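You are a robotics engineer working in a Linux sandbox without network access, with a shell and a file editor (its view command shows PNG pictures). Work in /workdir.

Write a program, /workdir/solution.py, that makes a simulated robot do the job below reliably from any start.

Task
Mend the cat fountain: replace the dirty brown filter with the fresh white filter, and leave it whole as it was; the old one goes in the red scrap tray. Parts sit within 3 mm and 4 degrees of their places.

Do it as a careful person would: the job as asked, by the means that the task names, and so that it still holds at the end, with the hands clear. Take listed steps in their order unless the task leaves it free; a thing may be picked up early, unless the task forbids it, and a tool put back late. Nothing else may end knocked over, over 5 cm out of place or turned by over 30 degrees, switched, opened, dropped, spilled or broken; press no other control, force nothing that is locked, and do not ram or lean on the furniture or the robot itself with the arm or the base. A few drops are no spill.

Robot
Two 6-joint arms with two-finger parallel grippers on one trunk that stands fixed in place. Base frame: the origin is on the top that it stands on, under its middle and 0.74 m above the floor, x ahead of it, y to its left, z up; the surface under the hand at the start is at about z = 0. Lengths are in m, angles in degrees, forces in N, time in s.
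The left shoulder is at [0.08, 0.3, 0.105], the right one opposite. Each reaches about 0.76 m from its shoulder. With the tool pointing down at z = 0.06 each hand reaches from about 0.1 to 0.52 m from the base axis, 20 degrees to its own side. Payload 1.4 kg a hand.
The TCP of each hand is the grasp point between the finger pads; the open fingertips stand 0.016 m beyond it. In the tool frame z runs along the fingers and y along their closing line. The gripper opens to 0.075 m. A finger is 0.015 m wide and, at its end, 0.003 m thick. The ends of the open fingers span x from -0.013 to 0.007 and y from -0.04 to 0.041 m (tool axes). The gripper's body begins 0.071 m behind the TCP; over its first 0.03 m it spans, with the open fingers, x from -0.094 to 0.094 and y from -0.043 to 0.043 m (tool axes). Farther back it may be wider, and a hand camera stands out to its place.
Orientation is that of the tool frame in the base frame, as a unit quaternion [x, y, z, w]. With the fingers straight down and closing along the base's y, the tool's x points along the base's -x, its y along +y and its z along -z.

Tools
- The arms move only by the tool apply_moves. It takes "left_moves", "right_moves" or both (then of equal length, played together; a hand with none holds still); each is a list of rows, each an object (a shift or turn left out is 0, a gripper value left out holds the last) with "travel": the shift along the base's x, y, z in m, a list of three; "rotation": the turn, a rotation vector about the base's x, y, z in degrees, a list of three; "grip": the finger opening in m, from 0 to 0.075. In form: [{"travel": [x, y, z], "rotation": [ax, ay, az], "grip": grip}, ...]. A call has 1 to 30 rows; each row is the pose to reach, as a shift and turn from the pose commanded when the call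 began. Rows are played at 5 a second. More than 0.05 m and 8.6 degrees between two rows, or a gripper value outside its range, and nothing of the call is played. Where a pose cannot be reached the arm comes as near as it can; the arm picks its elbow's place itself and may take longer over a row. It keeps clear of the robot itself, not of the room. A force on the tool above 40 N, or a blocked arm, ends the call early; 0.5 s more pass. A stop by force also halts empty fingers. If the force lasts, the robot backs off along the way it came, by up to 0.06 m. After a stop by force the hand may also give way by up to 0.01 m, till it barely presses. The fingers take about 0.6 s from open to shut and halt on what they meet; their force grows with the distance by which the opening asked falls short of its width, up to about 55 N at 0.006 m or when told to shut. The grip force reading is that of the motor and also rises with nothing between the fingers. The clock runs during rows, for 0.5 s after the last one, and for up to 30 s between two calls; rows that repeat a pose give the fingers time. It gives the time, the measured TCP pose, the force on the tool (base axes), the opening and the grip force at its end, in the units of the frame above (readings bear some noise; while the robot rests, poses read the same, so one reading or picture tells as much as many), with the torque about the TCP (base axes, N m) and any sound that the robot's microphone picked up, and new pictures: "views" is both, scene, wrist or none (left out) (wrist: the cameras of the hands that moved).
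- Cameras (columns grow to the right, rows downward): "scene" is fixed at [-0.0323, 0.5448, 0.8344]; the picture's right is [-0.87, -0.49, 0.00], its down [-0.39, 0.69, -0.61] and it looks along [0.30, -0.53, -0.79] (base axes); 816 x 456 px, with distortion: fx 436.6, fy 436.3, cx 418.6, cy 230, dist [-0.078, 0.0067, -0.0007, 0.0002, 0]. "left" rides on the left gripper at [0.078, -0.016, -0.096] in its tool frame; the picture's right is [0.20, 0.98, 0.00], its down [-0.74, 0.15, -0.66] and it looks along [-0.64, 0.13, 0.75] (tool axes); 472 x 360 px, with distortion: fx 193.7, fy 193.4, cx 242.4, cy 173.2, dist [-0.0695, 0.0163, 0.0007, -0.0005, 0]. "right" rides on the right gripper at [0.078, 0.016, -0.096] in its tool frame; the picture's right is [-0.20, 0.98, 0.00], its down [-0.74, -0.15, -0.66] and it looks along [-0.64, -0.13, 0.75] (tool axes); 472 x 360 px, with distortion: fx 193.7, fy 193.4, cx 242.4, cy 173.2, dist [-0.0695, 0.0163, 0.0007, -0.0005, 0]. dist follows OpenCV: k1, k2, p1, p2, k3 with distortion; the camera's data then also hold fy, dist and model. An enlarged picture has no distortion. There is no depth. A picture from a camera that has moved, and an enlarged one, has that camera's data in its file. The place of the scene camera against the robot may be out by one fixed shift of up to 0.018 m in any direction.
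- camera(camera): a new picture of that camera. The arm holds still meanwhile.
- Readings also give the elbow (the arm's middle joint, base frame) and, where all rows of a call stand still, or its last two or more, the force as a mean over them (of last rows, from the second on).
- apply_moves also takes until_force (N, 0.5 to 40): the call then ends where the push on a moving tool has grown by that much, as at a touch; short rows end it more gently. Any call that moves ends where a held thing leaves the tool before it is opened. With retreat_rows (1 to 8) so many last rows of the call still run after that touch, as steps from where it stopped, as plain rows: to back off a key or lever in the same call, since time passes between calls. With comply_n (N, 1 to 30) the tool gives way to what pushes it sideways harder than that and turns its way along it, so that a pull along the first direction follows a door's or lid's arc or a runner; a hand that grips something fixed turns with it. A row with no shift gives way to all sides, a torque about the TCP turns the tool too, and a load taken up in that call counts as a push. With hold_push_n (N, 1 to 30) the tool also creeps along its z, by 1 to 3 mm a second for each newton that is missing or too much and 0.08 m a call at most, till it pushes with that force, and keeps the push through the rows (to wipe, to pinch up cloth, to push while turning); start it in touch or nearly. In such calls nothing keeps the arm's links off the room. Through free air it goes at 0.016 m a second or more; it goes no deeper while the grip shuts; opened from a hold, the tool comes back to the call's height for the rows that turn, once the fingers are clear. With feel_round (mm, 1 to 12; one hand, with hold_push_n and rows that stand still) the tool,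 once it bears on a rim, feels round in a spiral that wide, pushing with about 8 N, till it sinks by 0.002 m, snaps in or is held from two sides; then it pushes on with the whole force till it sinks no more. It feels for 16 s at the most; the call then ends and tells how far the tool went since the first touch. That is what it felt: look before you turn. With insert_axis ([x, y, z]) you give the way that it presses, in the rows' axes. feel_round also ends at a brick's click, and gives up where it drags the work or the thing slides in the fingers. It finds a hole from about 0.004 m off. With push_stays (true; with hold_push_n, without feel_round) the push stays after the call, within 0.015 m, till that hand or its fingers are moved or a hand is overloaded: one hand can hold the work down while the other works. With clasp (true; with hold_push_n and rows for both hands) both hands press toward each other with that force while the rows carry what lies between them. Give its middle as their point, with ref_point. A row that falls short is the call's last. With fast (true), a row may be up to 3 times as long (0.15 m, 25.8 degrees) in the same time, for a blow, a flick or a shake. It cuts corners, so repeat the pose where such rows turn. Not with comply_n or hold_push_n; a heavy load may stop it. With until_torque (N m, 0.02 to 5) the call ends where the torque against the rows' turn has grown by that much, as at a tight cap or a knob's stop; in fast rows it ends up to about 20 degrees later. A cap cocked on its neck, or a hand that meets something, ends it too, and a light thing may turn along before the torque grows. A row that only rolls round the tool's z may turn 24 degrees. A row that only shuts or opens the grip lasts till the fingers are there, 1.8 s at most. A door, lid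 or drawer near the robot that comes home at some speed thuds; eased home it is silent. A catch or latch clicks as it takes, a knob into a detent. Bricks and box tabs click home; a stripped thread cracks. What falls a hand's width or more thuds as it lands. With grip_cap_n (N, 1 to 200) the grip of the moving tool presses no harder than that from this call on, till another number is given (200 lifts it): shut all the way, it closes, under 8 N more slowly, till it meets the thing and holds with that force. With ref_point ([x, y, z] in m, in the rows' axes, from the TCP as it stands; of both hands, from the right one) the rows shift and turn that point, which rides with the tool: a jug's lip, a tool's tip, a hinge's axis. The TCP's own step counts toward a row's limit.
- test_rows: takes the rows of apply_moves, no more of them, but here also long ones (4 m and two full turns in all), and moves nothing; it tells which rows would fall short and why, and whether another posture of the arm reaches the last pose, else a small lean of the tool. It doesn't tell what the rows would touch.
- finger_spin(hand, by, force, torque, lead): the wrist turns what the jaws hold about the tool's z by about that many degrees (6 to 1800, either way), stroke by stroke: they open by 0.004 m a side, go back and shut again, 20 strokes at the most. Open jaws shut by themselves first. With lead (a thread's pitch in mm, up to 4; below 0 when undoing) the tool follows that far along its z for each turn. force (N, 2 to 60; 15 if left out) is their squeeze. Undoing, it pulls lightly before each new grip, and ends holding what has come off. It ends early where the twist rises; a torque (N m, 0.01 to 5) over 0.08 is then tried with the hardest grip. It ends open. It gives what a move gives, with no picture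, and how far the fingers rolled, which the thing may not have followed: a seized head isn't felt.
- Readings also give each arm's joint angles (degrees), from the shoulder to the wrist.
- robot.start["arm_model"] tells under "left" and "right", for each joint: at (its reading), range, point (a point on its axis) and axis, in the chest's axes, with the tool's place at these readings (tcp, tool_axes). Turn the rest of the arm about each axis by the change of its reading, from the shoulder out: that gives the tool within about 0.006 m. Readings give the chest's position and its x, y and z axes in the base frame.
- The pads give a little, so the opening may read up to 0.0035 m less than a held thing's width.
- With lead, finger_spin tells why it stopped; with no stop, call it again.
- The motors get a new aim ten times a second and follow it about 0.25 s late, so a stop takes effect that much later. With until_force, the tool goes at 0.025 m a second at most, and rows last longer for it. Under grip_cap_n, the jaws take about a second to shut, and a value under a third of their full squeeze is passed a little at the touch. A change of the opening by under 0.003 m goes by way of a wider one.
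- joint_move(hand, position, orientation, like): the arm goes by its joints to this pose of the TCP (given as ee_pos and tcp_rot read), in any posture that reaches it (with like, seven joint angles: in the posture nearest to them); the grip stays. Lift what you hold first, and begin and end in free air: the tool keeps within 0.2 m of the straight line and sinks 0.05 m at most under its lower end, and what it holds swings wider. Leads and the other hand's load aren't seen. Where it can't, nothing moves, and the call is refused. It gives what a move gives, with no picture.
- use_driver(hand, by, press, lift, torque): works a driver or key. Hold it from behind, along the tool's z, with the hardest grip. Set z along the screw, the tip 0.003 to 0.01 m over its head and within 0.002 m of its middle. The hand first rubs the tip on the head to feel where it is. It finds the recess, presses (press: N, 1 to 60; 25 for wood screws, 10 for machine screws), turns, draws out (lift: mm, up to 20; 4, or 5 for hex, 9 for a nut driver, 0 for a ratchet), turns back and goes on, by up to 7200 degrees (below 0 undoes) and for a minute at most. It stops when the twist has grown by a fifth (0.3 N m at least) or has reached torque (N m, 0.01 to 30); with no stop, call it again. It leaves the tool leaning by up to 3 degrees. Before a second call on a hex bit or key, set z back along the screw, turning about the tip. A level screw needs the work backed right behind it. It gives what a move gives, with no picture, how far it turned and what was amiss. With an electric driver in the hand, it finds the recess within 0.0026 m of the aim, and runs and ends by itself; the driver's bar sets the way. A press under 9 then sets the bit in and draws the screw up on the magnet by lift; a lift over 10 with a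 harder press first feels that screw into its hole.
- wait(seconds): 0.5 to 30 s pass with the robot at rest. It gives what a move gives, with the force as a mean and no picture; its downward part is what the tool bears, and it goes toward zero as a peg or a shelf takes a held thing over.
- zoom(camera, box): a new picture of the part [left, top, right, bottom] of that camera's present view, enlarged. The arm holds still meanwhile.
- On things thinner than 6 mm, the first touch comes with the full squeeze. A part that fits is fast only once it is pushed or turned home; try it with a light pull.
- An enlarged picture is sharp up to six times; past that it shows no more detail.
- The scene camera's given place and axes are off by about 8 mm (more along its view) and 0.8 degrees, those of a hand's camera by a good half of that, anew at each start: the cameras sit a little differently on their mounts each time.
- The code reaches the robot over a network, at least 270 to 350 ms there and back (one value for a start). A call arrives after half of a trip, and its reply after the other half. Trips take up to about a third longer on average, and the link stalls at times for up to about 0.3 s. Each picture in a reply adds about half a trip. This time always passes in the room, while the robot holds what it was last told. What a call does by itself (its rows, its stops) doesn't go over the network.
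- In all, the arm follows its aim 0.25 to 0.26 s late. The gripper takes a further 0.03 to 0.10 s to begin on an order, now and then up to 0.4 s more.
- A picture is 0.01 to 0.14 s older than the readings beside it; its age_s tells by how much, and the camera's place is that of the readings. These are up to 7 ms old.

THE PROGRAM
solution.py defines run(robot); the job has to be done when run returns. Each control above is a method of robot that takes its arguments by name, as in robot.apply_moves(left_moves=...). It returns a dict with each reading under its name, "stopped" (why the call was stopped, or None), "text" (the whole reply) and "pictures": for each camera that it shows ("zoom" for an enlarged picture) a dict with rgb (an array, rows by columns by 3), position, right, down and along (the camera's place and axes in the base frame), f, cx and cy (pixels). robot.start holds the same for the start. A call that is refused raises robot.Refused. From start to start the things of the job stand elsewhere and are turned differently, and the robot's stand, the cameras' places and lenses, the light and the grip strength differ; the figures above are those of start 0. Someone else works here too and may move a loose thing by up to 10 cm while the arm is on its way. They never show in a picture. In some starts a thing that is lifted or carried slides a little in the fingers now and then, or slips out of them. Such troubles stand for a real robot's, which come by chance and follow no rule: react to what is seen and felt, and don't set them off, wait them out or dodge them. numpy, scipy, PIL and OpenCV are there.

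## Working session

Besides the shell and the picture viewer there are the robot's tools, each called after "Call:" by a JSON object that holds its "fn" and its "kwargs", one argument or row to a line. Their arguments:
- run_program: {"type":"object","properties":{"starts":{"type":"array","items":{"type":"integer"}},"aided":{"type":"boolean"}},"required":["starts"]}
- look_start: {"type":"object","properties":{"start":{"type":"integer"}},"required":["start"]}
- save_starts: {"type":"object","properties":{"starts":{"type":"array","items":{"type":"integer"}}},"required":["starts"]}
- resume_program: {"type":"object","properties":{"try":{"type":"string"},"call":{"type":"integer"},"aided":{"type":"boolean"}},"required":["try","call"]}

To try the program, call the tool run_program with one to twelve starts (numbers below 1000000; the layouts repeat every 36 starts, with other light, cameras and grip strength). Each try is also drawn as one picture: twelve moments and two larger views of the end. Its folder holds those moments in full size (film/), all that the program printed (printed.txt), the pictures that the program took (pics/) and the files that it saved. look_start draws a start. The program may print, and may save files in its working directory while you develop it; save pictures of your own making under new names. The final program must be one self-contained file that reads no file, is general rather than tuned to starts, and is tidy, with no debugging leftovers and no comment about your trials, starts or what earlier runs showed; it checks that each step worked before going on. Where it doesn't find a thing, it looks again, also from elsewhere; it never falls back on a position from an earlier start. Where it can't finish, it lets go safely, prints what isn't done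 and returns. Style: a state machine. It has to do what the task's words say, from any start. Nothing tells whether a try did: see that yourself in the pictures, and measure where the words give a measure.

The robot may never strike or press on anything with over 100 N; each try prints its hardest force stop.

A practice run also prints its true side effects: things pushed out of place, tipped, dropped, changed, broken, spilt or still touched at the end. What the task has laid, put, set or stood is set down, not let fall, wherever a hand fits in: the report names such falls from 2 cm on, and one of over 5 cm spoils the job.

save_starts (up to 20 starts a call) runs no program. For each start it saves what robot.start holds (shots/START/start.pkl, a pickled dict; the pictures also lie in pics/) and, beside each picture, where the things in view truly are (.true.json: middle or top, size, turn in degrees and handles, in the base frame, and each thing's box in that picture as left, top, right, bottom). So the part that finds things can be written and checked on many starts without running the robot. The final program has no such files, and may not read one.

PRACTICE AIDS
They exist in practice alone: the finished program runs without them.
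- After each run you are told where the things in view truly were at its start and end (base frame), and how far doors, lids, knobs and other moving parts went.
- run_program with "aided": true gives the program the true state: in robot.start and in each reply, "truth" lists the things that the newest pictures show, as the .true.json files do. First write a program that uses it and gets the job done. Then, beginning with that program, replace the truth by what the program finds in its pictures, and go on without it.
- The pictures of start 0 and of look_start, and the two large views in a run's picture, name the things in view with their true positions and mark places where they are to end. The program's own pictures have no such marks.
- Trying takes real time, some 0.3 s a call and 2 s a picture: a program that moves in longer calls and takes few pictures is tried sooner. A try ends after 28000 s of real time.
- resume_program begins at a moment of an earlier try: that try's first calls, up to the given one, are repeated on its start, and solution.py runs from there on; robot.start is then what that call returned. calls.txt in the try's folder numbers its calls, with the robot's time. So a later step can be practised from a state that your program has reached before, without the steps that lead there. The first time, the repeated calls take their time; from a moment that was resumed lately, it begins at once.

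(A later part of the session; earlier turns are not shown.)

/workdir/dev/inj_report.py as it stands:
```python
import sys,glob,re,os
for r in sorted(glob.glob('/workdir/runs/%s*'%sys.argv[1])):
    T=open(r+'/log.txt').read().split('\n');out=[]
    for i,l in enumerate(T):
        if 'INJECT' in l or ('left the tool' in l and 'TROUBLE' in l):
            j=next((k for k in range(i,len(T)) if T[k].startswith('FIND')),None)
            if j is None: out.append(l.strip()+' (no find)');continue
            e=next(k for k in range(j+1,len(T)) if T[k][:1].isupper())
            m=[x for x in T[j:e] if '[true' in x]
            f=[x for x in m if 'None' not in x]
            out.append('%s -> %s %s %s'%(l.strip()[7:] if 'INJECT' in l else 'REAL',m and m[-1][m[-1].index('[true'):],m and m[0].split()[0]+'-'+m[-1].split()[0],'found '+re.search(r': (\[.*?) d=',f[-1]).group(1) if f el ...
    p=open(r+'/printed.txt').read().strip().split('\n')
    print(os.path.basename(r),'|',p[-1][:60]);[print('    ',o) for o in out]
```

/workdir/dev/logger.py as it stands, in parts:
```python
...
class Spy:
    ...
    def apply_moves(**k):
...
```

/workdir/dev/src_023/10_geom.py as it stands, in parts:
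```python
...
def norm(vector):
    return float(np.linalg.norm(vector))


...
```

Call:
{"fn": "run_program", "kwargs": {
  "starts": [0,1,4,5,6,9,11,13],
  "aided": true
}}

```text
start 0: the program ran to its end; ended at 218 s after 134 calls; force stops 0; side effects: none; picture: runs/025_start0/film.png
truly, at the start (base frame, m): fountain basin middle [0.285, -0.052, 0.063], turned -140.0 degrees; fresh white filter middle [0.374, -0.279, 0.013], turned -178.0 degrees; blue fountain dish middle [0.285, -0.052, 0.095], turned -140.0 degrees; daisy spout middle [0.285, -0.052, 0.13], turned -140.0 degrees; scrap tray top [0.267, 0.284, 0.004], turned -68.0 degrees; red scrap tray middle [0.267, 0.284, 0.013], turned -68.0 degrees; leaflet middle [0.622, 0.014, 0.133], turned -88.0 degrees; can of pet food middle [0.65, 0.58, 0.055], turned -82.0 degrees
truly, at the end (base frame, m): fountain basin middle [0.285, -0.052, 0.063], turned -140.0 degrees; fresh white filter middle [0.374, -0.279, 0.013], turned -178.0 degrees; blue fountain dish middle [0.285, -0.052, 0.095], turned -140.0 degrees; daisy spout middle [0.111, -0.587, 0.018], turned 84.0 degrees; scrap tray top [0.267, 0.284, 0.004], turned -68.0 degrees; red scrap tray middle [0.267, 0.284, 0.013], turned -68.0 degrees
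CARRY: the daisy slipped out of the fingers

start 1: the program ran to its end; ended at 245 s after 140 calls; force stops 0; side effects: none; picture: runs/025_start1/film.png
truly, at the start (base frame, m): fountain basin middle [0.306, -0.006, 0.063], turned -64.0 degrees; fresh white filter middle [0.26, -0.307, 0.013], turned 177.0 degrees; blue fountain dish middle [0.306, -0.006, 0.095], turned -64.0 degrees; daisy spout middle [0.306, -0.006, 0.13], turned -64.0 degrees; scrap tray top [0.326, 0.287, 0.004], turned -93.0 degrees; red scrap tray middle [0.326, 0.287, 0.013], turned -93.0 degrees; leaflet middle [0.634, 0.024, 0.133], turned -90.0 degrees; can of pet food middle [0.65, 0.58, 0.055], turned -82.0 degrees
truly, at the end (base frame, m): fountain basin middle [0.306, -0.006, 0.063], turned -64.0 degrees; fresh white filter middle [0.26, -0.307, 0.013], turned 177.0 degrees; blue fountain dish middle [0.306, -0.006, 0.095], turned -64.0 degrees; daisy spout middle [0.089, 0.637, 0.018], turned 87.0 degrees; scrap tray top [0.326, 0.287, 0.004], turned -93.0 degrees; red scrap tray middle [0.326, 0.287, 0.013], turned -93.0 degrees
CARRY: the daisy slipped out of the fingers

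start 4: the program ran to its end; ended at 265 s after 155 calls; force stops 0; side effects: none; picture: runs/025_start4/film.png
truly, at the start (base frame, m): fountain basin middle [0.229, -0.016, 0.063], turned -136.0 degrees; fresh white filter middle [0.261, -0.299, 0.013], turned 50.0 degrees; blue fountain dish middle [0.229, -0.016, 0.095], turned -136.0 degrees; daisy spout middle [0.229, -0.016, 0.13], turned -136.0 degrees; scrap tray top [0.261, 0.296, 0.004], turned -115.0 degrees; red scrap tray middle [0.261, 0.296, 0.013], turned -115.0 degrees; leaflet middle [0.523, -0.132, 0.133], turned -86.0 degrees; can of pet food middle [0.65, 0.58, 0.055], turned -82.0 degrees
truly, at the end (base frame, m): fountain basin middle [0.229, -0.016, 0.063], turned -136.0 degrees; fresh white filter middle [0.261, -0.299, 0.013], turned 50.0 degrees; blue fountain dish middle [0.228, -0.015, 0.095], turned -137.0 degrees; daisy spout middle [0.096, -0.585, 0.018], turned 89.0 degrees; scrap tray top [0.261, 0.296, 0.004], turned -115.0 degrees; red scrap tray middle [0.261, 0.296, 0.013], turned -115.0 degrees
CARRY: the daisy slipped out of the fingers

start 5: the program ran to its end; ended at 121 s after 75 calls; force stops 0; side effects: none; picture: runs/025_start5/film.png
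truly, at the start (base frame, m): fountain basin middle [0.255, -0.065, 0.063], turned -85.0 degrees; fresh white filter middle [0.285, -0.424, 0.013], turned 66.0 degrees; blue fountain dish middle [0.255, -0.065, 0.095], turned -85.0 degrees; daisy spout middle [0.255, -0.065, 0.13], turned -85.0 degrees; scrap tray top [0.296, 0.152, 0.004], turned -95.0 degrees; leaflet middle [0.526, -0.139, 0.133], turned -88.0 degrees; red scrap tray middle [0.296, 0.152, 0.013], turned -95.0 degrees
truly, at the end (base frame, m): fountain basin middle [0.255, -0.065, 0.063], turned -85.0 degrees; fresh white filter middle [0.285, -0.424, 0.013], turned 66.0 degrees; blue fountain dish middle [0.255, -0.065, 0.095], turned -85.0 degrees; daisy spout middle [0.298, -0.232, 0.018], turned -117.0 degrees; scrap tray top [0.296, 0.152, 0.004], turned -95.0 degrees; red scrap tray middle [0.296, 0.152, 0.013], turned -95.0 degrees; leaflet middle [0.526, -0.139, 0.133], turned -88.0 degrees
CARRY: the daisy slipped out of the fingers

start 6: the program ran to its end; ended at 358 s after 325 calls; force stops 0; side effects: none; picture: runs/025_start6/film.png
truly, at the start (base frame, m): fountain basin middle [0.238, -0.059, 0.063], turned -70.0 degrees; fresh white filter middle [0.28, -0.316, 0.013], turned 145.0 degrees; blue fountain dish middle [0.238, -0.059, 0.095], turned -70.0 degrees; daisy spout middle [0.238, -0.059, 0.13], turned -70.0 degrees; scrap tray top [0.272, 0.274, 0.004], turned -115.0 degrees; red scrap tray middle [0.272, 0.274, 0.013], turned -115.0 degrees; leaflet middle [0.552, 0.117, 0.133], turned -80.0 degrees; can of pet food middle [0.65, 0.58, 0.055], turned -82.0 degrees
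truly, at the end (base frame, m): fountain basin middle [0.238, -0.059, 0.063], turned -70.0 degrees; fresh white filter middle [0.28, -0.316, 0.013], turned 145.0 degrees; blue fountain dish middle [0.238, -0.059, 0.095], turned -70.0 degrees; daisy spout middle [0.233, -0.251, 0.018], turned 127.0 degrees; scrap tray top [0.272, 0.274, 0.004], turned -115.0 degrees; red scrap tray middle [0.272, 0.274, 0.013], turned -115.0 degrees; leaflet middle [0.552, 0.117, 0.133], turned -80.0 degrees
CARRY: the daisy slipped out of the fingers
PICK_UP: the hand met something by the daisy
PICK_UP: the left arm was stopped (it fell short)
FIND: the left arm was stopped (it fell short)
PICK_UP: the left arm was stopped (it fell short)
Not done: daisy aside; dish aside; dirty filter into the tray; fresh filter onto the pipe; dish onto the pipe; daisy onto the pipe

start 9: the program ran to its end; ended at 359 s after 197 calls; force stops 0; side effects: none; picture: runs/025_start9/film.png
truly, at the start (base frame, m): fountain basin middle [0.28, -0.06, 0.063], turned -46.0 degrees; fresh white filter middle [0.264, -0.339, 0.013], turned 99.0 degrees; blue fountain dish middle [0.28, -0.06, 0.095], turned -46.0 degrees; daisy spout middle [0.28, -0.06, 0.13], turned -46.0 degrees; scrap tray top [0.265, 0.231, 0.004], turned -86.0 degrees; red scrap tray middle [0.265, 0.231, 0.013], turned -86.0 degrees; leaflet middle [0.587, -0.052, 0.133], turned -92.0 degrees; can of pet food middle [0.65, 0.53, 0.055], turned -82.0 degrees
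truly, at the end (base frame, m): fountain basin middle [0.28, -0.06, 0.063], turned -46.0 degrees; fresh white filter middle [0.264, -0.339, 0.013], turned 99.0 degrees; blue fountain dish middle [0.28, -0.06, 0.095], turned -46.0 degrees; daisy spout middle [0.399, -0.469, 0.018], turned -76.0 degrees; scrap tray top [0.265, 0.231, 0.004], turned -86.0 degrees; red scrap tray middle [0.265, 0.231, 0.013], turned -86.0 degrees
CARRY: the daisy slipped out of the fingers
SET_DOWN: the left arm was stopped (stopped in row 1 (left hand): the held thing left the tool; the commanded pose is now the measured one)

start 11: the program ran to its end; ended at 247 s after 144 calls; force stops 0; side effects: none; picture: runs/025_start11/film.png
truly, at the start (base frame, m): fountain basin middle [0.267, -0.004, 0.063], turned -71.0 degrees; fresh white filter middle [0.37, -0.262, 0.013], turned 113.0 degrees; blue fountain dish middle [0.267, -0.004, 0.095], turned -71.0 degrees; daisy spout middle [0.267, -0.004, 0.13], turned -71.0 degrees; scrap tray top [0.34, 0.283, 0.004], turned -90.0 degrees; red scrap tray middle [0.34, 0.283, 0.013], turned -90.0 degrees; leaflet middle [0.607, -0.102, 0.133], turned -84.0 degrees; can of pet food middle [0.65, 0.58, 0.055], turned -82.0 degrees
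truly, at the end (base frame, m): fountain basin middle [0.267, -0.004, 0.063], turned -71.0 degrees; fresh white filter middle [0.37, -0.262, 0.013], turned 113.0 degrees; blue fountain dish middle [0.267, -0.004, 0.095], turned -71.0 degrees; daisy spout middle [0.119, -0.576, 0.018], turned 145.0 degrees; scrap tray top [0.34, 0.283, 0.004], turned -90.0 degrees; red scrap tray middle [0.34, 0.283, 0.013], turned -90.0 degrees
CARRY: the daisy slipped out of the fingers

start 13: the program ran to its end; ended at 276 s after 152 calls; force stops 0; side effects: none; picture: runs/025_start13/film.png
truly, at the start (base frame, m): fountain basin middle [0.341, 0.009, 0.063], turned -59.0 degrees; fresh white filter middle [0.252, -0.223, 0.013], turned -69.0 degrees; blue fountain dish middle [0.341, 0.009, 0.095], turned -59.0 degrees; daisy spout middle [0.341, 0.009, 0.13], turned -59.0 degrees; scrap tray top [0.275, 0.26, 0.004], turned -102.0 degrees; red scrap tray middle [0.275, 0.26, 0.013], turned -102.0 degrees; leaflet middle [0.615, 0.083, 0.133], turned -87.0 degrees; can of pet food middle [0.65, 0.58, 0.055], turned -82.0 degrees
truly, at the end (base frame, m): fountain basin middle [0.341, 0.009, 0.063], turned -59.0 degrees; fresh white filter middle [0.252, -0.223, 0.013], turned -69.0 degrees; blue fountain dish middle [0.341, 0.009, 0.095], turned -59.0 degrees; daisy spout middle [0.165, -0.574, 0.018], turned 44.0 degrees; scrap tray top [0.275, 0.26, 0.004], turned -102.0 degrees; red scrap tray middle [0.275, 0.26, 0.013], turned -102.0 degrees
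CARRY: the daisy slipped out of the fingers
```

```bash
cd /workdir/dev; python3 inj_report.py 025; for s in 1 6; do echo == $s; sed -n '/^PICK_UP/,$p' ../runs/025_start$s/log.txt | grep -v "test:" | cut -c1-200 | head -42; done; grep -c "test:" ../runs/025*/log.txt
```

```text
025_start0 | CARRY: the daisy slipped out of the fingers
     daisy d=0.128 -> [true [262, -127] z 77 tilt 20 yaw -161.0] #31-#35 found [ 269.9 -137.2   96.1] tilt 20.4 yaw -159.3
025_start1 | CARRY: the daisy slipped out of the fingers
     daisy d=0.122 -> [true [278, 64] z 81 tilt 15 yaw -49.0] #32-#38 found [274.1  74.   85.8] tilt 15.1 yaw 132.9
025_start11 | CARRY: the daisy slipped out of the fingers
     daisy d=0.138 -> [true [247, -80] z 79 tilt 19 yaw -88.0] #34-#38 found [248.4 -90.7  95.7] tilt 19.2 yaw -134.3
025_start13 | CARRY: the daisy slipped out of the fingers
     daisy d=0.165 -> [true [261, 108] z 0 tilt 180 yaw 146.0] #32-#36 found [267.2 108.9  41. ] tilt 178.7 yaw 18.8
025_start4 | CARRY: the daisy slipped out of the fingers
     daisy d=0.191 -> [true [231, -157] z 0 tilt 0 yaw 178.0] #34-#38 found [ 225.3 -164.1    3.8] tilt 0.6 yaw -138.3
025_start5 | CARRY: the daisy slipped out of the fingers
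     daisy d=0.193 -> [true [298, -232] z 0 tilt 0 yaw -117.0] #31-#33 found [ 292.8 -243.5   -4.7] tilt 1.4 yaw -28.4
025_start6 | Not done: daisy aside; dish aside; dirty filter into the tra
     daisy d=0.172 -> [true [233, -251] z 0 tilt 180 yaw 127.0] #36-#49 found [ 236.  -248.4   41.6] tilt 177.2 yaw 21.6
025_start9 | SET_DOWN: the left arm was stopped (stopped in row 1 (left h
     daisy d=0.167 -> [true [390, -368] z 0 tilt 180 yaw 107.0] #34-#36 found [ 387.9 -382.4   29.8] tilt 178.5 yaw -13.8
     REAL -> [true [160, 475] z 0 tilt 180 yaw 125.0] #48-#50 found [165.3 480.7  32.3] tilt 177.9 yaw 81.0
== 1
== 6
PICK_UP ('daisy', 'aside')  call 106 t=186
   pick plan right ('tool tilt 15', 'in hand 15', '[ 236.  -248.4  175.3] tilt 168.9 yaw -156.8')
   plan left ('lean 15', '[324. 452.   0.] tilt 0.0 yaw 0.0', 'r 0.30 0.30')
   meeting ('[299.4   4.8 302.6] tilt 90.0 yaw -98.7', array([-0.1,  1. ,  0. ]), 0)
   #53 r daisy: [ 236.2 -249.3   32.8] tilt 179.4 yaw -25.9 d=[ 0.2 -0.9 -8.8]  [true [233, -251] z 0 tilt 180 yaw 127.0]
   !! apply_moves None | right hand out of reach, approached as far as the arm can: row 2 (row 2: the arm would meet the robot's body; short by 0.007 m and 0.0 degrees) | None
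   #54 r daisy: [ 236.3 -248.6   32.9] tilt 179.5 yaw -21.1 d=[0.1 0.7 0.1]  [true [233, -251] z 0 tilt 180 yaw 127.0]
   !! apply_moves None | right hand out of reach, approached as far as the arm can: row 1 (row 1: the arm would meet the robot's body; short by 0.008 m and 1.0 degrees) | None
   !! apply_moves None | right hand out of reach, approached as far as the arm can: row 1 (row 1: the arm would meet the robot's body; short by 0.007 m and 0.0 degrees) | None
   !! apply_moves None | right hand out of reach, approached as far as the arm can: row 1 (row 1: the arm would meet the robot's body; short by 0.007 m and 0.0 degrees) | None
   !! apply_moves None | right hand out of reach, approached as far as the arm can: row 1 (row 1: the arm would meet the robot's body; short by 0.007 m and 0.0 degrees) | None
   !! apply_moves None | right hand out of reach, approached as far as the arm can: row 2 (row 2: the arm would meet the robot's body; short by 0.005 m and 0.0 degrees) | None
   lower r=0.18: True off [-5.5 -4.3 26.5] lags [8.8]
  TROUBLE Trouble('the hand met something by the daisy')
FIND ('daisy', 'aside')  call 126 t=224
   grip 0.0475 -> 0.0477
   #55 r daisy: [ 237.3 -252.4   33.3] tilt 178.7 yaw 63.5 d=[ 1.  -3.8  0.4]  [true [233, -251] z 0 tilt 180 yaw 127.0]
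PLAN ('daisy', 'aside')  call 129 t=228
PICK_UP ('daisy', 'aside')  call 129 t=228
   pick plan right None
   pick plan left ('tool tilt 46', 'in hand 45', '[ 237.3 -252.4  175.7] tilt 173.1 yaw 10.3')
   plan right ('lean 27', '[  60. -592.    0.] tilt 0.0 yaw 0.0', 'r 0.29 0.29')
   meeting ('[305.6  -4.1 301.7] tilt 79.5 yaw -86.6', array([-0.4, -0.9,  0.2]), -240)
  TROUBLE Trouble('the left arm was stopped (it fell short)')
FIND ('daisy', 'aside')  call 215 t=281
   grip 0.0475 -> 0.0469
  TROUBLE Trouble('the left arm was stopped (it fell short)')
FIND ('daisy', 'aside')  call 217 t=288
   grip 0.0475 -> 0.0482
   #59 r daisy: [ 238.  -252.    31.9] tilt 178.6 yaw 69.3 d=[ 0.7  0.4 -1.4]  [true [233, -251] z 0 tilt 180 yaw 127.0]
PLAN ('daisy', 'aside')  call 221 t=294
PICK_UP ('daisy', 'aside')  call 221 t=294
   pick plan right None
   pick plan left ('tool tilt 46', 'in hand 45', '[ 238.  -252.   175.7] tilt 173.1 yaw 11.9')
   plan right ('lean 31', '[  64. -592.    0.] tilt 0.0 yaw 0.0', 'r 0.29 0.29')
   meeting ('[305.6  -4.1 301.7] tilt 79.5 yaw -86.6', array([-0.4, -0.9,  0.2]), -240)
  TROUBLE Trouble('the left arm was stopped (it fell short)')
GIVE_UP ('daisy', 'aside')  call 324 t=352
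END call 325 t=358 pictures 63
../runs/025_start0/log.txt:0
../runs/025_start1/log.txt:0
../runs/025_start11/log.txt:0
../runs/025_start13/log.txt:0
../runs/025_start4/log.txt:0
../runs/025_start5/log.txt:0
../runs/025_start6/log.txt:166
../runs/025_start9/log.txt:0
```

```bash
cd /workdir/dev; sed -n '/^PICK_UP/,$p' ../runs/025_start13/log.txt | cut -c1-170 | head -32; grep "test:" ../runs/025_start6/log.txt | cut -c1-210 | awk 'NR%25==1'; sed -n '213,218p' ../runs/025_start6/calls.txt | cut -c1-300
```

```text
PICK_UP ('daisy', 'aside')  call 89 t=151
   pick plan left ('tool tilt 34', 'in hand 35', '[264.  113.2 176. ] tilt 178.7 yaw 18.8')
   plan right ('lean 15', '[ 160. -572.    0.] tilt 0.0 yaw 0.0', 'r 0.29 0.29')
   meeting ('[303.3  -5.  302.9] tilt 93.7 yaw -48.2', array([-0.4, -0.9, -0.1]), -180)
   #40 l daisy: [267.8 103.7  36.1] tilt 178.9 yaw -14.5 d=[ 0.6 -5.2 -4.9]  [true [261, 108] z 0 tilt 180 yaw 146.0]
   #41 l daisy: None guess [267.8 103.7  36.1]  [true [261, 108] z 0 tilt 180 yaw 146.0]
   #41 l daisy~: None guess [267.8 103.7  36.1]  [true [261, 108] z 0 tilt 180 yaw 146.0]
   lower r=0.28: False off [-0.8  1.  -0.3] lags [-0.3, -0.3]
   grip 0.0000 -> 0.0241
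HAND_OVER ('daisy', 'aside')  call 109 t=197
   grip 0.0555 -> 0.0558
   #42 r daisy~: [299.5  -8.4 305.1] tilt 93.8 yaw -51.7 d=[-3.1 -1.4 -1.2]  [true [283, -20] z 259 tilt 94 yaw 157.0]
   #43 r daisy~: [298.8  -8.8 303.9] tilt 93.8 yaw -52.8 d=[-0.6 -0.4 -1.2]  [true [283, -20] z 258 tilt 93 yaw 157.0]
   #44 r daisy~: [298.5  -8.5 303.8] tilt 93.9 yaw -53.2 d=[-0.3  0.2 -0.1]  [true [283, -20] z 258 tilt 94 yaw 157.0]
   grip 0.0000 -> 0.0270
WITHDRAW ('daisy', 'aside')  call 128 t=230
   grip 0.0480 -> 0.0484
LIFT ('daisy', 'aside')  call 132 t=244
   #45 r daisy: [ 240.9 -301.6  141.7] tilt 1.1 yaw -111.2 d=[-2.1  1.3 -0.4]  [true [238, -298] z 143 tilt 2 yaw 115.0]
CARRY ('daisy', 'aside')  call 134 t=246
   #46 r daisy: [ 160.6 -570.9  136.5] tilt 0.5 yaw 178.8 d=[ 0.1 -0.7  0.2]  [true [163, -569] z 134 tilt 2 yaw 45.0]
SET_DOWN ('daisy', 'aside')  call 136 t=252
   #47 r daisy: [ 161.9 -575.    51.5] tilt 0.5 yaw 178.9 d=[ 0.8 -0.7 -0.5]  [true [165, -573] z 49 tilt 3 yaw 45.0]
   lower r=0.29: False off [-1.5 -1.2 -0. ] lags [0.2, -0.5, -0.0]
   lower r=0.29: True off [-1.  -2.8 40.4] lags [1.3, 0.9, 6.3, 11.5]
   #48 r daisy: [ 159.2 -576.2    1.1] tilt 0.5 yaw 178.5 d=[-0.1 -0.9  0.2]  [true [164, -574] z -1 tilt 2 yaw 44.0]
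RELEASE ('daisy', 'aside')  call 148 t=269
   grip 0.0475 -> 0.0472
CHECK ('daisy', 'aside')  call 151 t=275
   #49 r daisy: [ 158.8 -576.8    1.4] tilt 2.3 yaw 178.4 d=[-0.5 -1.3  0.6]  [true [165, -574] z 0 tilt 0 yaw 44.0]
PLAN ('dish', 'aside')  call 152 t=275
END call 152 t=275 pictures 50
   test: right hand would fall short: row 1 (row 1: joint 4 at its end (1 is at the shoulder); short by 0.012 m and 2.0 degrees; another posture of the arm reaches the last pose)
   test: right hand would fall short: row 1, 2 (row 1: joint 4 at its end (1 is at the shoulder); short by 0.01 m and 4.0 degrees; another posture of the arm reaches the last pose)
   test: right hand would fall short: row 1, 2, 3, 4, 5 (row 1: joint 4 at its end (1 is at the shoulder); short by 0.038 m and 8.0 degrees; another posture of the arm reaches the last pose)
   test: right hand would fall short: row 1 (row 1: joint 4 at its end (1 is at the shoulder); short by 0.012 m and 1.0 degrees; another posture of the arm reaches the last pose)
   test: right hand would fall short: row 1, 2 (row 1: joint 4 at its end (1 is at the shoulder); short by 0.012 m and 6.0 degrees; another posture of the arm reaches the last pose)
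   test: right hand would fall short: row 1 (row 1: joint 4 at its end (1 is at the shoulder); short by 0.018 m and 4.0 degrees; another posture of the arm reaches the last pose)
   test: right hand would fall short: row 1, 2, 3, 4, 5 (row 1: joint 4 at its end (1 is at the shoulder); short by 0.042 m and 6.0 degrees; another posture of the arm reaches the last pose)
213 272.9 s test_rows
214 275.9 s test_rows
215 280.9 s apply_moves
216 282.8 s apply_moves
217 288.3 s apply_moves
218 290.1 s apply_moves
```

View /workdir/runs/025_start6/film.png

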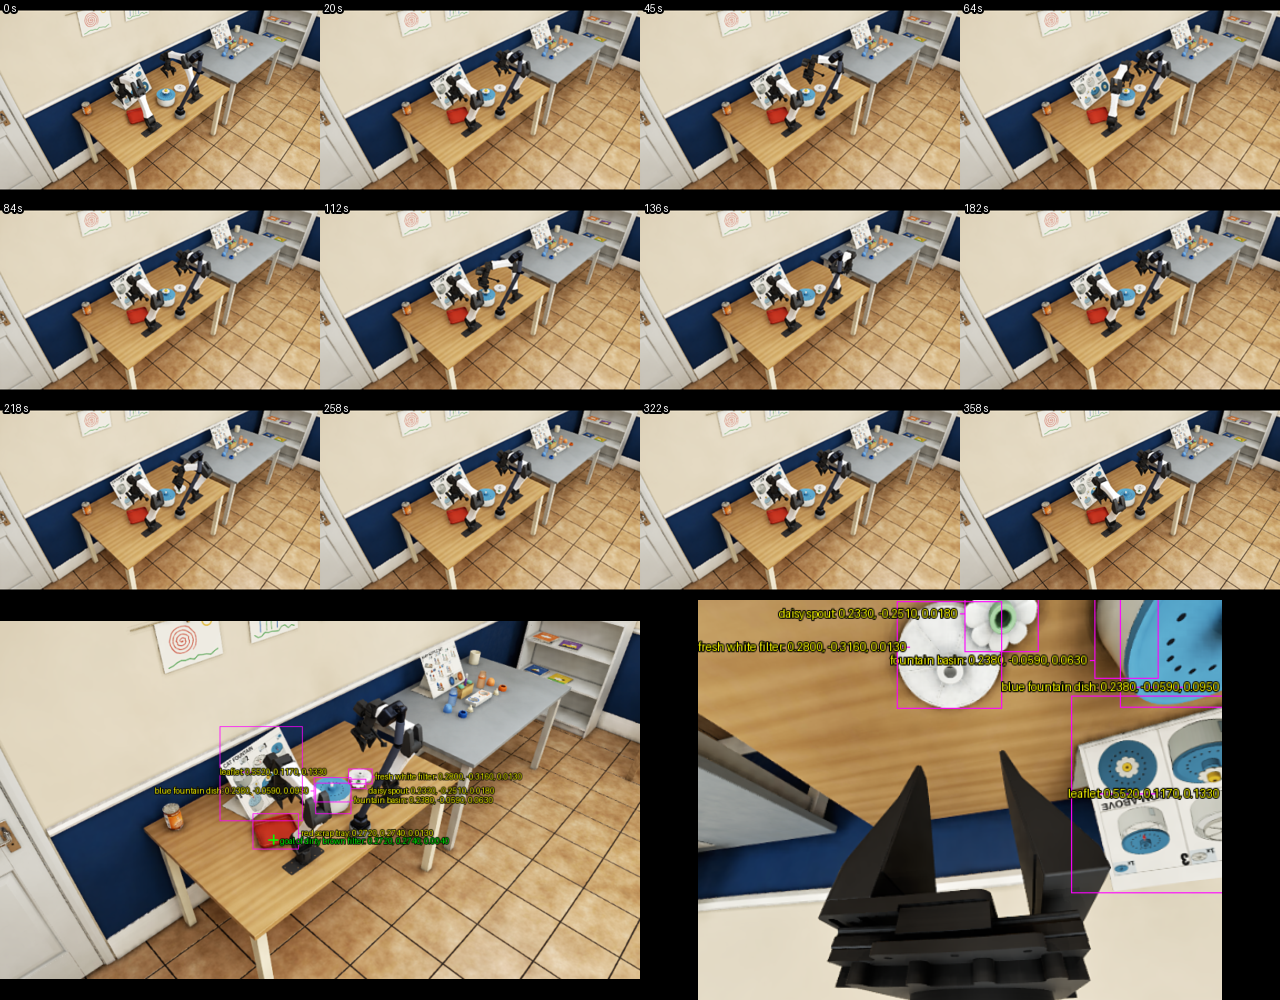

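```bash
cd /workdir/dev; ls ../runs/025_start6 | head; sed -n '116,128p' ../runs/025_start6/calls.txt | cut -c1-200; grep -n "test:" ../runs/025_start6/log.txt | cut -c1-170 | sed -n '78,86p'; grep -n "out of reach" ../runs/0{16,19,20}*/log.txt | cut -c1-200 | head; grep -h "joints allow" ../runs/*/log.txt ../runs/*/printed.txt | head -3
```

```text
calls.txt
film
film.png
log.pkl
log.txt
pics
printed.txt
solution.py
116 208.8 s test_rows
117 213.7 s apply_moves
118 216.1 s apply_moves
119 216.4 s zoom
120 217.9 s apply_moves
121 218.3 s zoom
122 219.6 s apply_moves
123 220.6 s apply_moves
124 221.6 s apply_moves
125 222.6 s apply_moves
126 223.8 s apply_moves
127 225.7 s apply_moves
128 228.3 s apply_moves
179:   test: right hand would fall short: row 1, 10 (row 1: joint 4 at its end (1 is at the shoulder); short by 0.013 m and 1.0 degrees; no clear posture reaches the last
180:   test: right hand would fall short: row 1, 9, 10 (row 1: joint 4 at its end (1 is at the shoulder); short by 0.007 m and 1.0 degrees; no clear posture reaches the l
181:   test: right hand would fall short: row 1 (row 1: joint 4 at its end (1 is at the shoulder); short by 0.012 m and 3.0 degrees; another posture of the arm reaches th
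182:   test: right hand would fall short: row 1, 9, 10 (row 1: joint 4 at its end (1 is at the shoulder); short by 0.007 m and 1.0 degrees; no clear posture reaches the l
183:   test: right hand would fall short: row 1 (row 1: joint 4 at its end (1 is at the shoulder); short by 0.012 m and 1.0 degrees; another posture of the arm reaches th
184:   test: right hand would fall short: row 1, 2 (row 1: joint 4 at its end (1 is at the shoulder); short by 0.013 m and 3.0 degrees; another posture of the arm reaches
185:   test: right hand would fall short: row 1, 2 (row 1: joint 4 at its end (1 is at the shoulder); short by 0.013 m and 1.0 degrees; another posture of the arm reaches
186:   test: right hand would fall short: row 1 (row 1: joint 4 at its end (1 is at the shoulder); short by 0.01 m and 2.0 degrees; no clear posture reaches the last pose
187:   test: right hand would fall short: row 1, 10 (row 1: joint 4 at its end (1 is at the shoulder); short by 0.01 m and 1.0 degrees; no clear posture reaches the last 
../runs/016_start107/log.txt:115:   !! apply_moves None | left hand out of reach, approached as far as the arm can: row 1 (row 1: the arm would meet the robot's body; short by 0.004 m and 1.0 degrees)
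../runs/016_start107/log.txt:116:   !! apply_moves None | left hand out of reach, approached as far as the arm can: row 1 (row 1: the arm would meet the robot's body; short by 0.007 m and 2.0 degrees)
../runs/016_start107/log.txt:117:   !! apply_moves None | left hand out of reach, approached as far as the arm can: row 3 (row 3: the arm would meet the robot's body; short by 0.006 m and 0.0 degrees)
../runs/016_start107/log.txt:121:   !! apply_moves None | left hand out of reach, approached as far as the arm can: row 2 (row 2: the arm would meet the robot's body; short by 0.012 m and 2.0 degrees)
../runs/016_start107/log.txt:122:   !! apply_moves None | left hand out of reach, approached as far as the arm can: row 1 (row 1: the arm would meet the robot's body; short by 0.01 m and 1.0 degrees) 
../runs/016_start107/log.txt:123:   !! apply_moves None | left hand out of reach, approached as far as the arm can: row 1 (row 1: the arm would meet the robot's body; short by 0.009 m and 1.0 degrees)
../runs/016_start108/log.txt:82:   !! apply_moves None | right hand out of reach, approached as far as the arm can: row 1 (row 1: the arm would meet the robot's body; short by 0.003 m and 0.0 degrees)
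../runs/016_start108/log.txt:83:   !! apply_moves None | right hand out of reach, approached as far as the arm can: row 2 (row 2: the arm would meet the robot's body; short by 0.003 m and 0.0 degrees)
../runs/016_start108/log.txt:85:   !! apply_moves None | right hand out of reach, approached as far as the arm can: row 1 (row 1: the arm would meet the robot's body; short by 0.004 m and 1.0 degrees)
   !! apply_moves None | right joints allow a turn about the tool's z of: [120.0, -120.0] / heard: pop
left joints allow a turn about the tool's z of: [120.0, -120.0]
```

```bash
cd /workdir/dev; cp ../solution.py sol_025.py; cat > ../solution.py <<'E'
def run(robot):
    def show(t, r): print(t, ' | '.join(l for l in r['text'].split('\n') if not l.startswith(('chest', 'left_f', 'right_f', 'left_torq', 'right_torq', 'left_g', 'right_g', 'left_el', 'right_el')))[:900])
    show('start', robot.start)
    show('hold', robot.apply_moves(left_moves=[{}] * 5))
    print(sorted(robot.start))
E
```

```text
(no output)
```

Call:
{"fn": "resume_program", "kwargs": {
  "try": "025_start6",
  "call": 215,
  "aided": true
}}

```text
start 6: the program ran to its end; ended at 278 s after 1 calls; force stops 0; side effects: none; picture: runs/026_start6/film.png
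truly, at the start (base frame, m): fountain basin middle [0.238, -0.059, 0.063], turned -70.0 degrees; fresh white filter middle [0.28, -0.316, 0.013], turned 145.0 degrees; blue fountain dish middle [0.238, -0.059, 0.095], turned -70.0 degrees; daisy spout middle [0.238, -0.059, 0.13], turned -70.0 degrees; scrap tray top [0.272, 0.274, 0.004], turned -115.0 degrees; red scrap tray middle [0.272, 0.274, 0.013], turned -115.0 degrees; leaflet middle [0.552, 0.117, 0.133], turned -80.0 degrees; can of pet food middle [0.65, 0.58, 0.055], turned -82.0 degrees
truly, at the end (base frame, m): fountain basin middle [0.238, -0.059, 0.063], turned -70.0 degrees; fresh white filter middle [0.28, -0.316, 0.013], turned 146.0 degrees; blue fountain dish middle [0.238, -0.059, 0.095], turned -70.0 degrees; daisy spout middle [0.248, -0.344, 0.03], turned -98.0 degrees; scrap tray top [0.272, 0.274, 0.004], turned -115.0 degrees; leaflet middle [0.552, 0.117, 0.133], turned -80.0 degrees
start time_s: 276.0 | left_ee_pos: [0.2625, -0.2155, 0.1897] | left_tcp_rot: [0.208, 0.879, -0.132, 0.408] | left_joint angles: [75.6, 38.5, 0.0, 48.4, 51.8, 122.8, 36.3] | right_ee_pos: [0.23, -0.3166, 0.2137] | right_tcp_rot: [-0.05, 0.987, -0.039, 0.146] | right_joint angles: [-0.5, -23.6, 0.0, 101.8, 84.8, 93.5, -6.8] | left joints allow a turn about the tool's z of: [150.0, -80.0]
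hold time_s: 277.8 | left_ee_pos: [0.2625, -0.2156, 0.1897] | left_tcp_rot: [0.207, 0.879, -0.132, 0.409] | left_mean force: [3.39, 12.78, -1.31] | left_joint angles: [75.6, 38.6, 0.0, 48.4, 51.8, 122.9, 36.4] | right_ee_pos: [0.2299, -0.3167, 0.2138] | right_tcp_rot: [-0.049, 0.987, -0.039, 0.146] | right_mean force: [-3.49, -9.99, 0.4] | right_joint angles: [-0.5, -23.6, 0.0, 101.8, 84.8, 93.5, -6.8] | left joints allow a turn about the tool's z of: [150.0, -80.0]
['arm_model', 'chest axes', 'chest position', "left joints allow a turn about the tool's z of", 'left_ee_pos', 'left_elbow', 'left_ft_force', 'left_grasp_force', 'left_gripper_width', 'left_joint angles', 'left_tcp_rot', 'left_torque', 'pictures', 'right_ee_pos', 'right_elbow', 'right_ft_force', 'right_grasp_force', 'right_gripper_width', 'right_joint angles', 'right_tcp_rot', 'right_torque', 'stopped', 'text', 'time_s', 'truth']
```

```bash
cd /workdir/dev; cat > ../solution.py <<'E'
import numpy as np
def run(robot):
    def show(t, r): print(t, r['right_ee_pos'], r['stopped'], [l[:170] for l in r['text'].split('\n') if 'reach' in l or 'command' in l])
    def go(*v):
        n = int(np.linalg.norm(v) / 0.03) + 1
        r = robot.apply_moves(right_moves=[dict(travel=[c * (i + 1) / n for c in v]) for i in range(n)] + [dict(travel=list(v))] * 2); show(v, r)
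    go(0, -0.1, 0.0); go(-0.12, 0, 0); go(0.12, 0, 0); go(-0.12, 0, 0)
    go(-0.16, 0, 0); go(0.16, 0, 0)
E
```

```text
(no output)
```

Call:
{"fn": "run_program", "kwargs": {
  "starts": [1],
  "aided": true
}}

```text
start 1: the program ran to its end; ended at 14 s after 6 calls; force stops 0; side effects: none; picture: runs/027_start1/film.png
truly, at the start (base frame, m): fountain basin middle [0.306, -0.006, 0.063], turned -64.0 degrees; fresh white filter middle [0.26, -0.307, 0.013], turned 177.0 degrees; blue fountain dish middle [0.306, -0.006, 0.095], turned -64.0 degrees; daisy spout middle [0.306, -0.006, 0.13], turned -64.0 degrees; scrap tray top [0.326, 0.287, 0.004], turned -93.0 degrees; red scrap tray middle [0.326, 0.287, 0.013], turned -93.0 degrees; leaflet middle [0.634, 0.024, 0.133], turned -90.0 degrees; can of pet food middle [0.65, 0.58, 0.055], turned -82.0 degrees
truly, at the end (base frame, m): fountain basin middle [0.306, -0.006, 0.063], turned -64.0 degrees; fresh white filter middle [0.26, -0.307, 0.013], turned 177.0 degrees; blue fountain dish middle [0.306, -0.006, 0.095], turned -64.0 degrees; daisy spout middle [0.306, -0.006, 0.13], turned -64.0 degrees; scrap tray top [0.326, 0.287, 0.004], turned -93.0 degrees; red scrap tray middle [0.326, 0.287, 0.013], turned -93.0 degrees; leaflet middle [0.634, 0.024, 0.133], turned -90.0 degrees; can of pet food middle [0.65, 0.58, 0.055], turned -82.0 degrees
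(0, -0.1, 0.0) [0.3965, -0.3925, 0.1242] None []
(-0.12, 0, 0) [0.2799, -0.3923, 0.122] None []
(0.12, 0, 0) [0.3949, -0.3968, 0.1234] None []
(-0.12, 0, 0) [0.2796, -0.3926, 0.1215] None []
(-0.16, 0, 0) [0.123, -0.3955, 0.1234] None []
(0.16, 0, 0) [0.2723, -0.393, 0.1207] None []
```

```bash
cd /workdir/dev; sed -i 's/    go(0, -0.1, 0.0); go(-0.12, 0, 0); go(0.12, 0, 0); go(-0.12, 0, 0)/    go(-0.12, -0.03, 0); go(0, 0, -0.02)/; s/    go(-0.16, 0, 0); go(0.16, 0, 0)/    go(-0.11, 0, 0); go(0.11, 0, 0); go(-0.13, 0, 0); go(0.13, 0, 0)/' ../solution.py
```

```text
(no output)
```

Call:
{"fn": "run_program", "kwargs": {
  "starts": [1],
  "aided": true
}}

```text
start 1: the program ran to its end; ended at 12 s after 6 calls; force stops 0; side effects: none; picture: runs/028_start1/film.png
truly, at the start (base frame, m): fountain basin middle [0.306, -0.006, 0.063], turned -64.0 degrees; fresh white filter middle [0.26, -0.307, 0.013], turned 177.0 degrees; blue fountain dish middle [0.306, -0.006, 0.095], turned -64.0 degrees; daisy spout middle [0.306, -0.006, 0.13], turned -64.0 degrees; scrap tray top [0.326, 0.287, 0.004], turned -93.0 degrees; red scrap tray middle [0.326, 0.287, 0.013], turned -93.0 degrees; leaflet middle [0.634, 0.024, 0.133], turned -90.0 degrees; can of pet food middle [0.65, 0.58, 0.055], turned -82.0 degrees
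truly, at the end (base frame, m): fountain basin middle [0.306, -0.006, 0.063], turned -64.0 degrees; fresh white filter middle [0.26, -0.307, 0.013], turned 177.0 degrees; blue fountain dish middle [0.306, -0.006, 0.095], turned -64.0 degrees; daisy spout middle [0.306, -0.006, 0.13], turned -64.0 degrees; scrap tray top [0.326, 0.287, 0.004], turned -93.0 degrees; red scrap tray middle [0.326, 0.287, 0.013], turned -93.0 degrees; leaflet middle [0.634, 0.024, 0.133], turned -90.0 degrees; can of pet food middle [0.65, 0.58, 0.055], turned -82.0 degrees
(-0.12, -0.03, 0) [0.2793, -0.322, 0.1223] None []
(0, 0, -0.02) [0.2782, -0.3221, 0.1025] None []
(-0.11, 0, 0) [0.1727, -0.3233, 0.1051] None []
(0.11, 0, 0) [0.2739, -0.3258, 0.1009] None []
(-0.13, 0, 0) [0.167, -0.3231, 0.1046] None ["right hand out of reach, approached as far as the arm can: row 5 (row 5: the arm would meet the robot's body; short by 0.013 m and 0.0 degrees)"]
(0.13, 0, 0) [0.2856, -0.3251, 0.1011] None []
```

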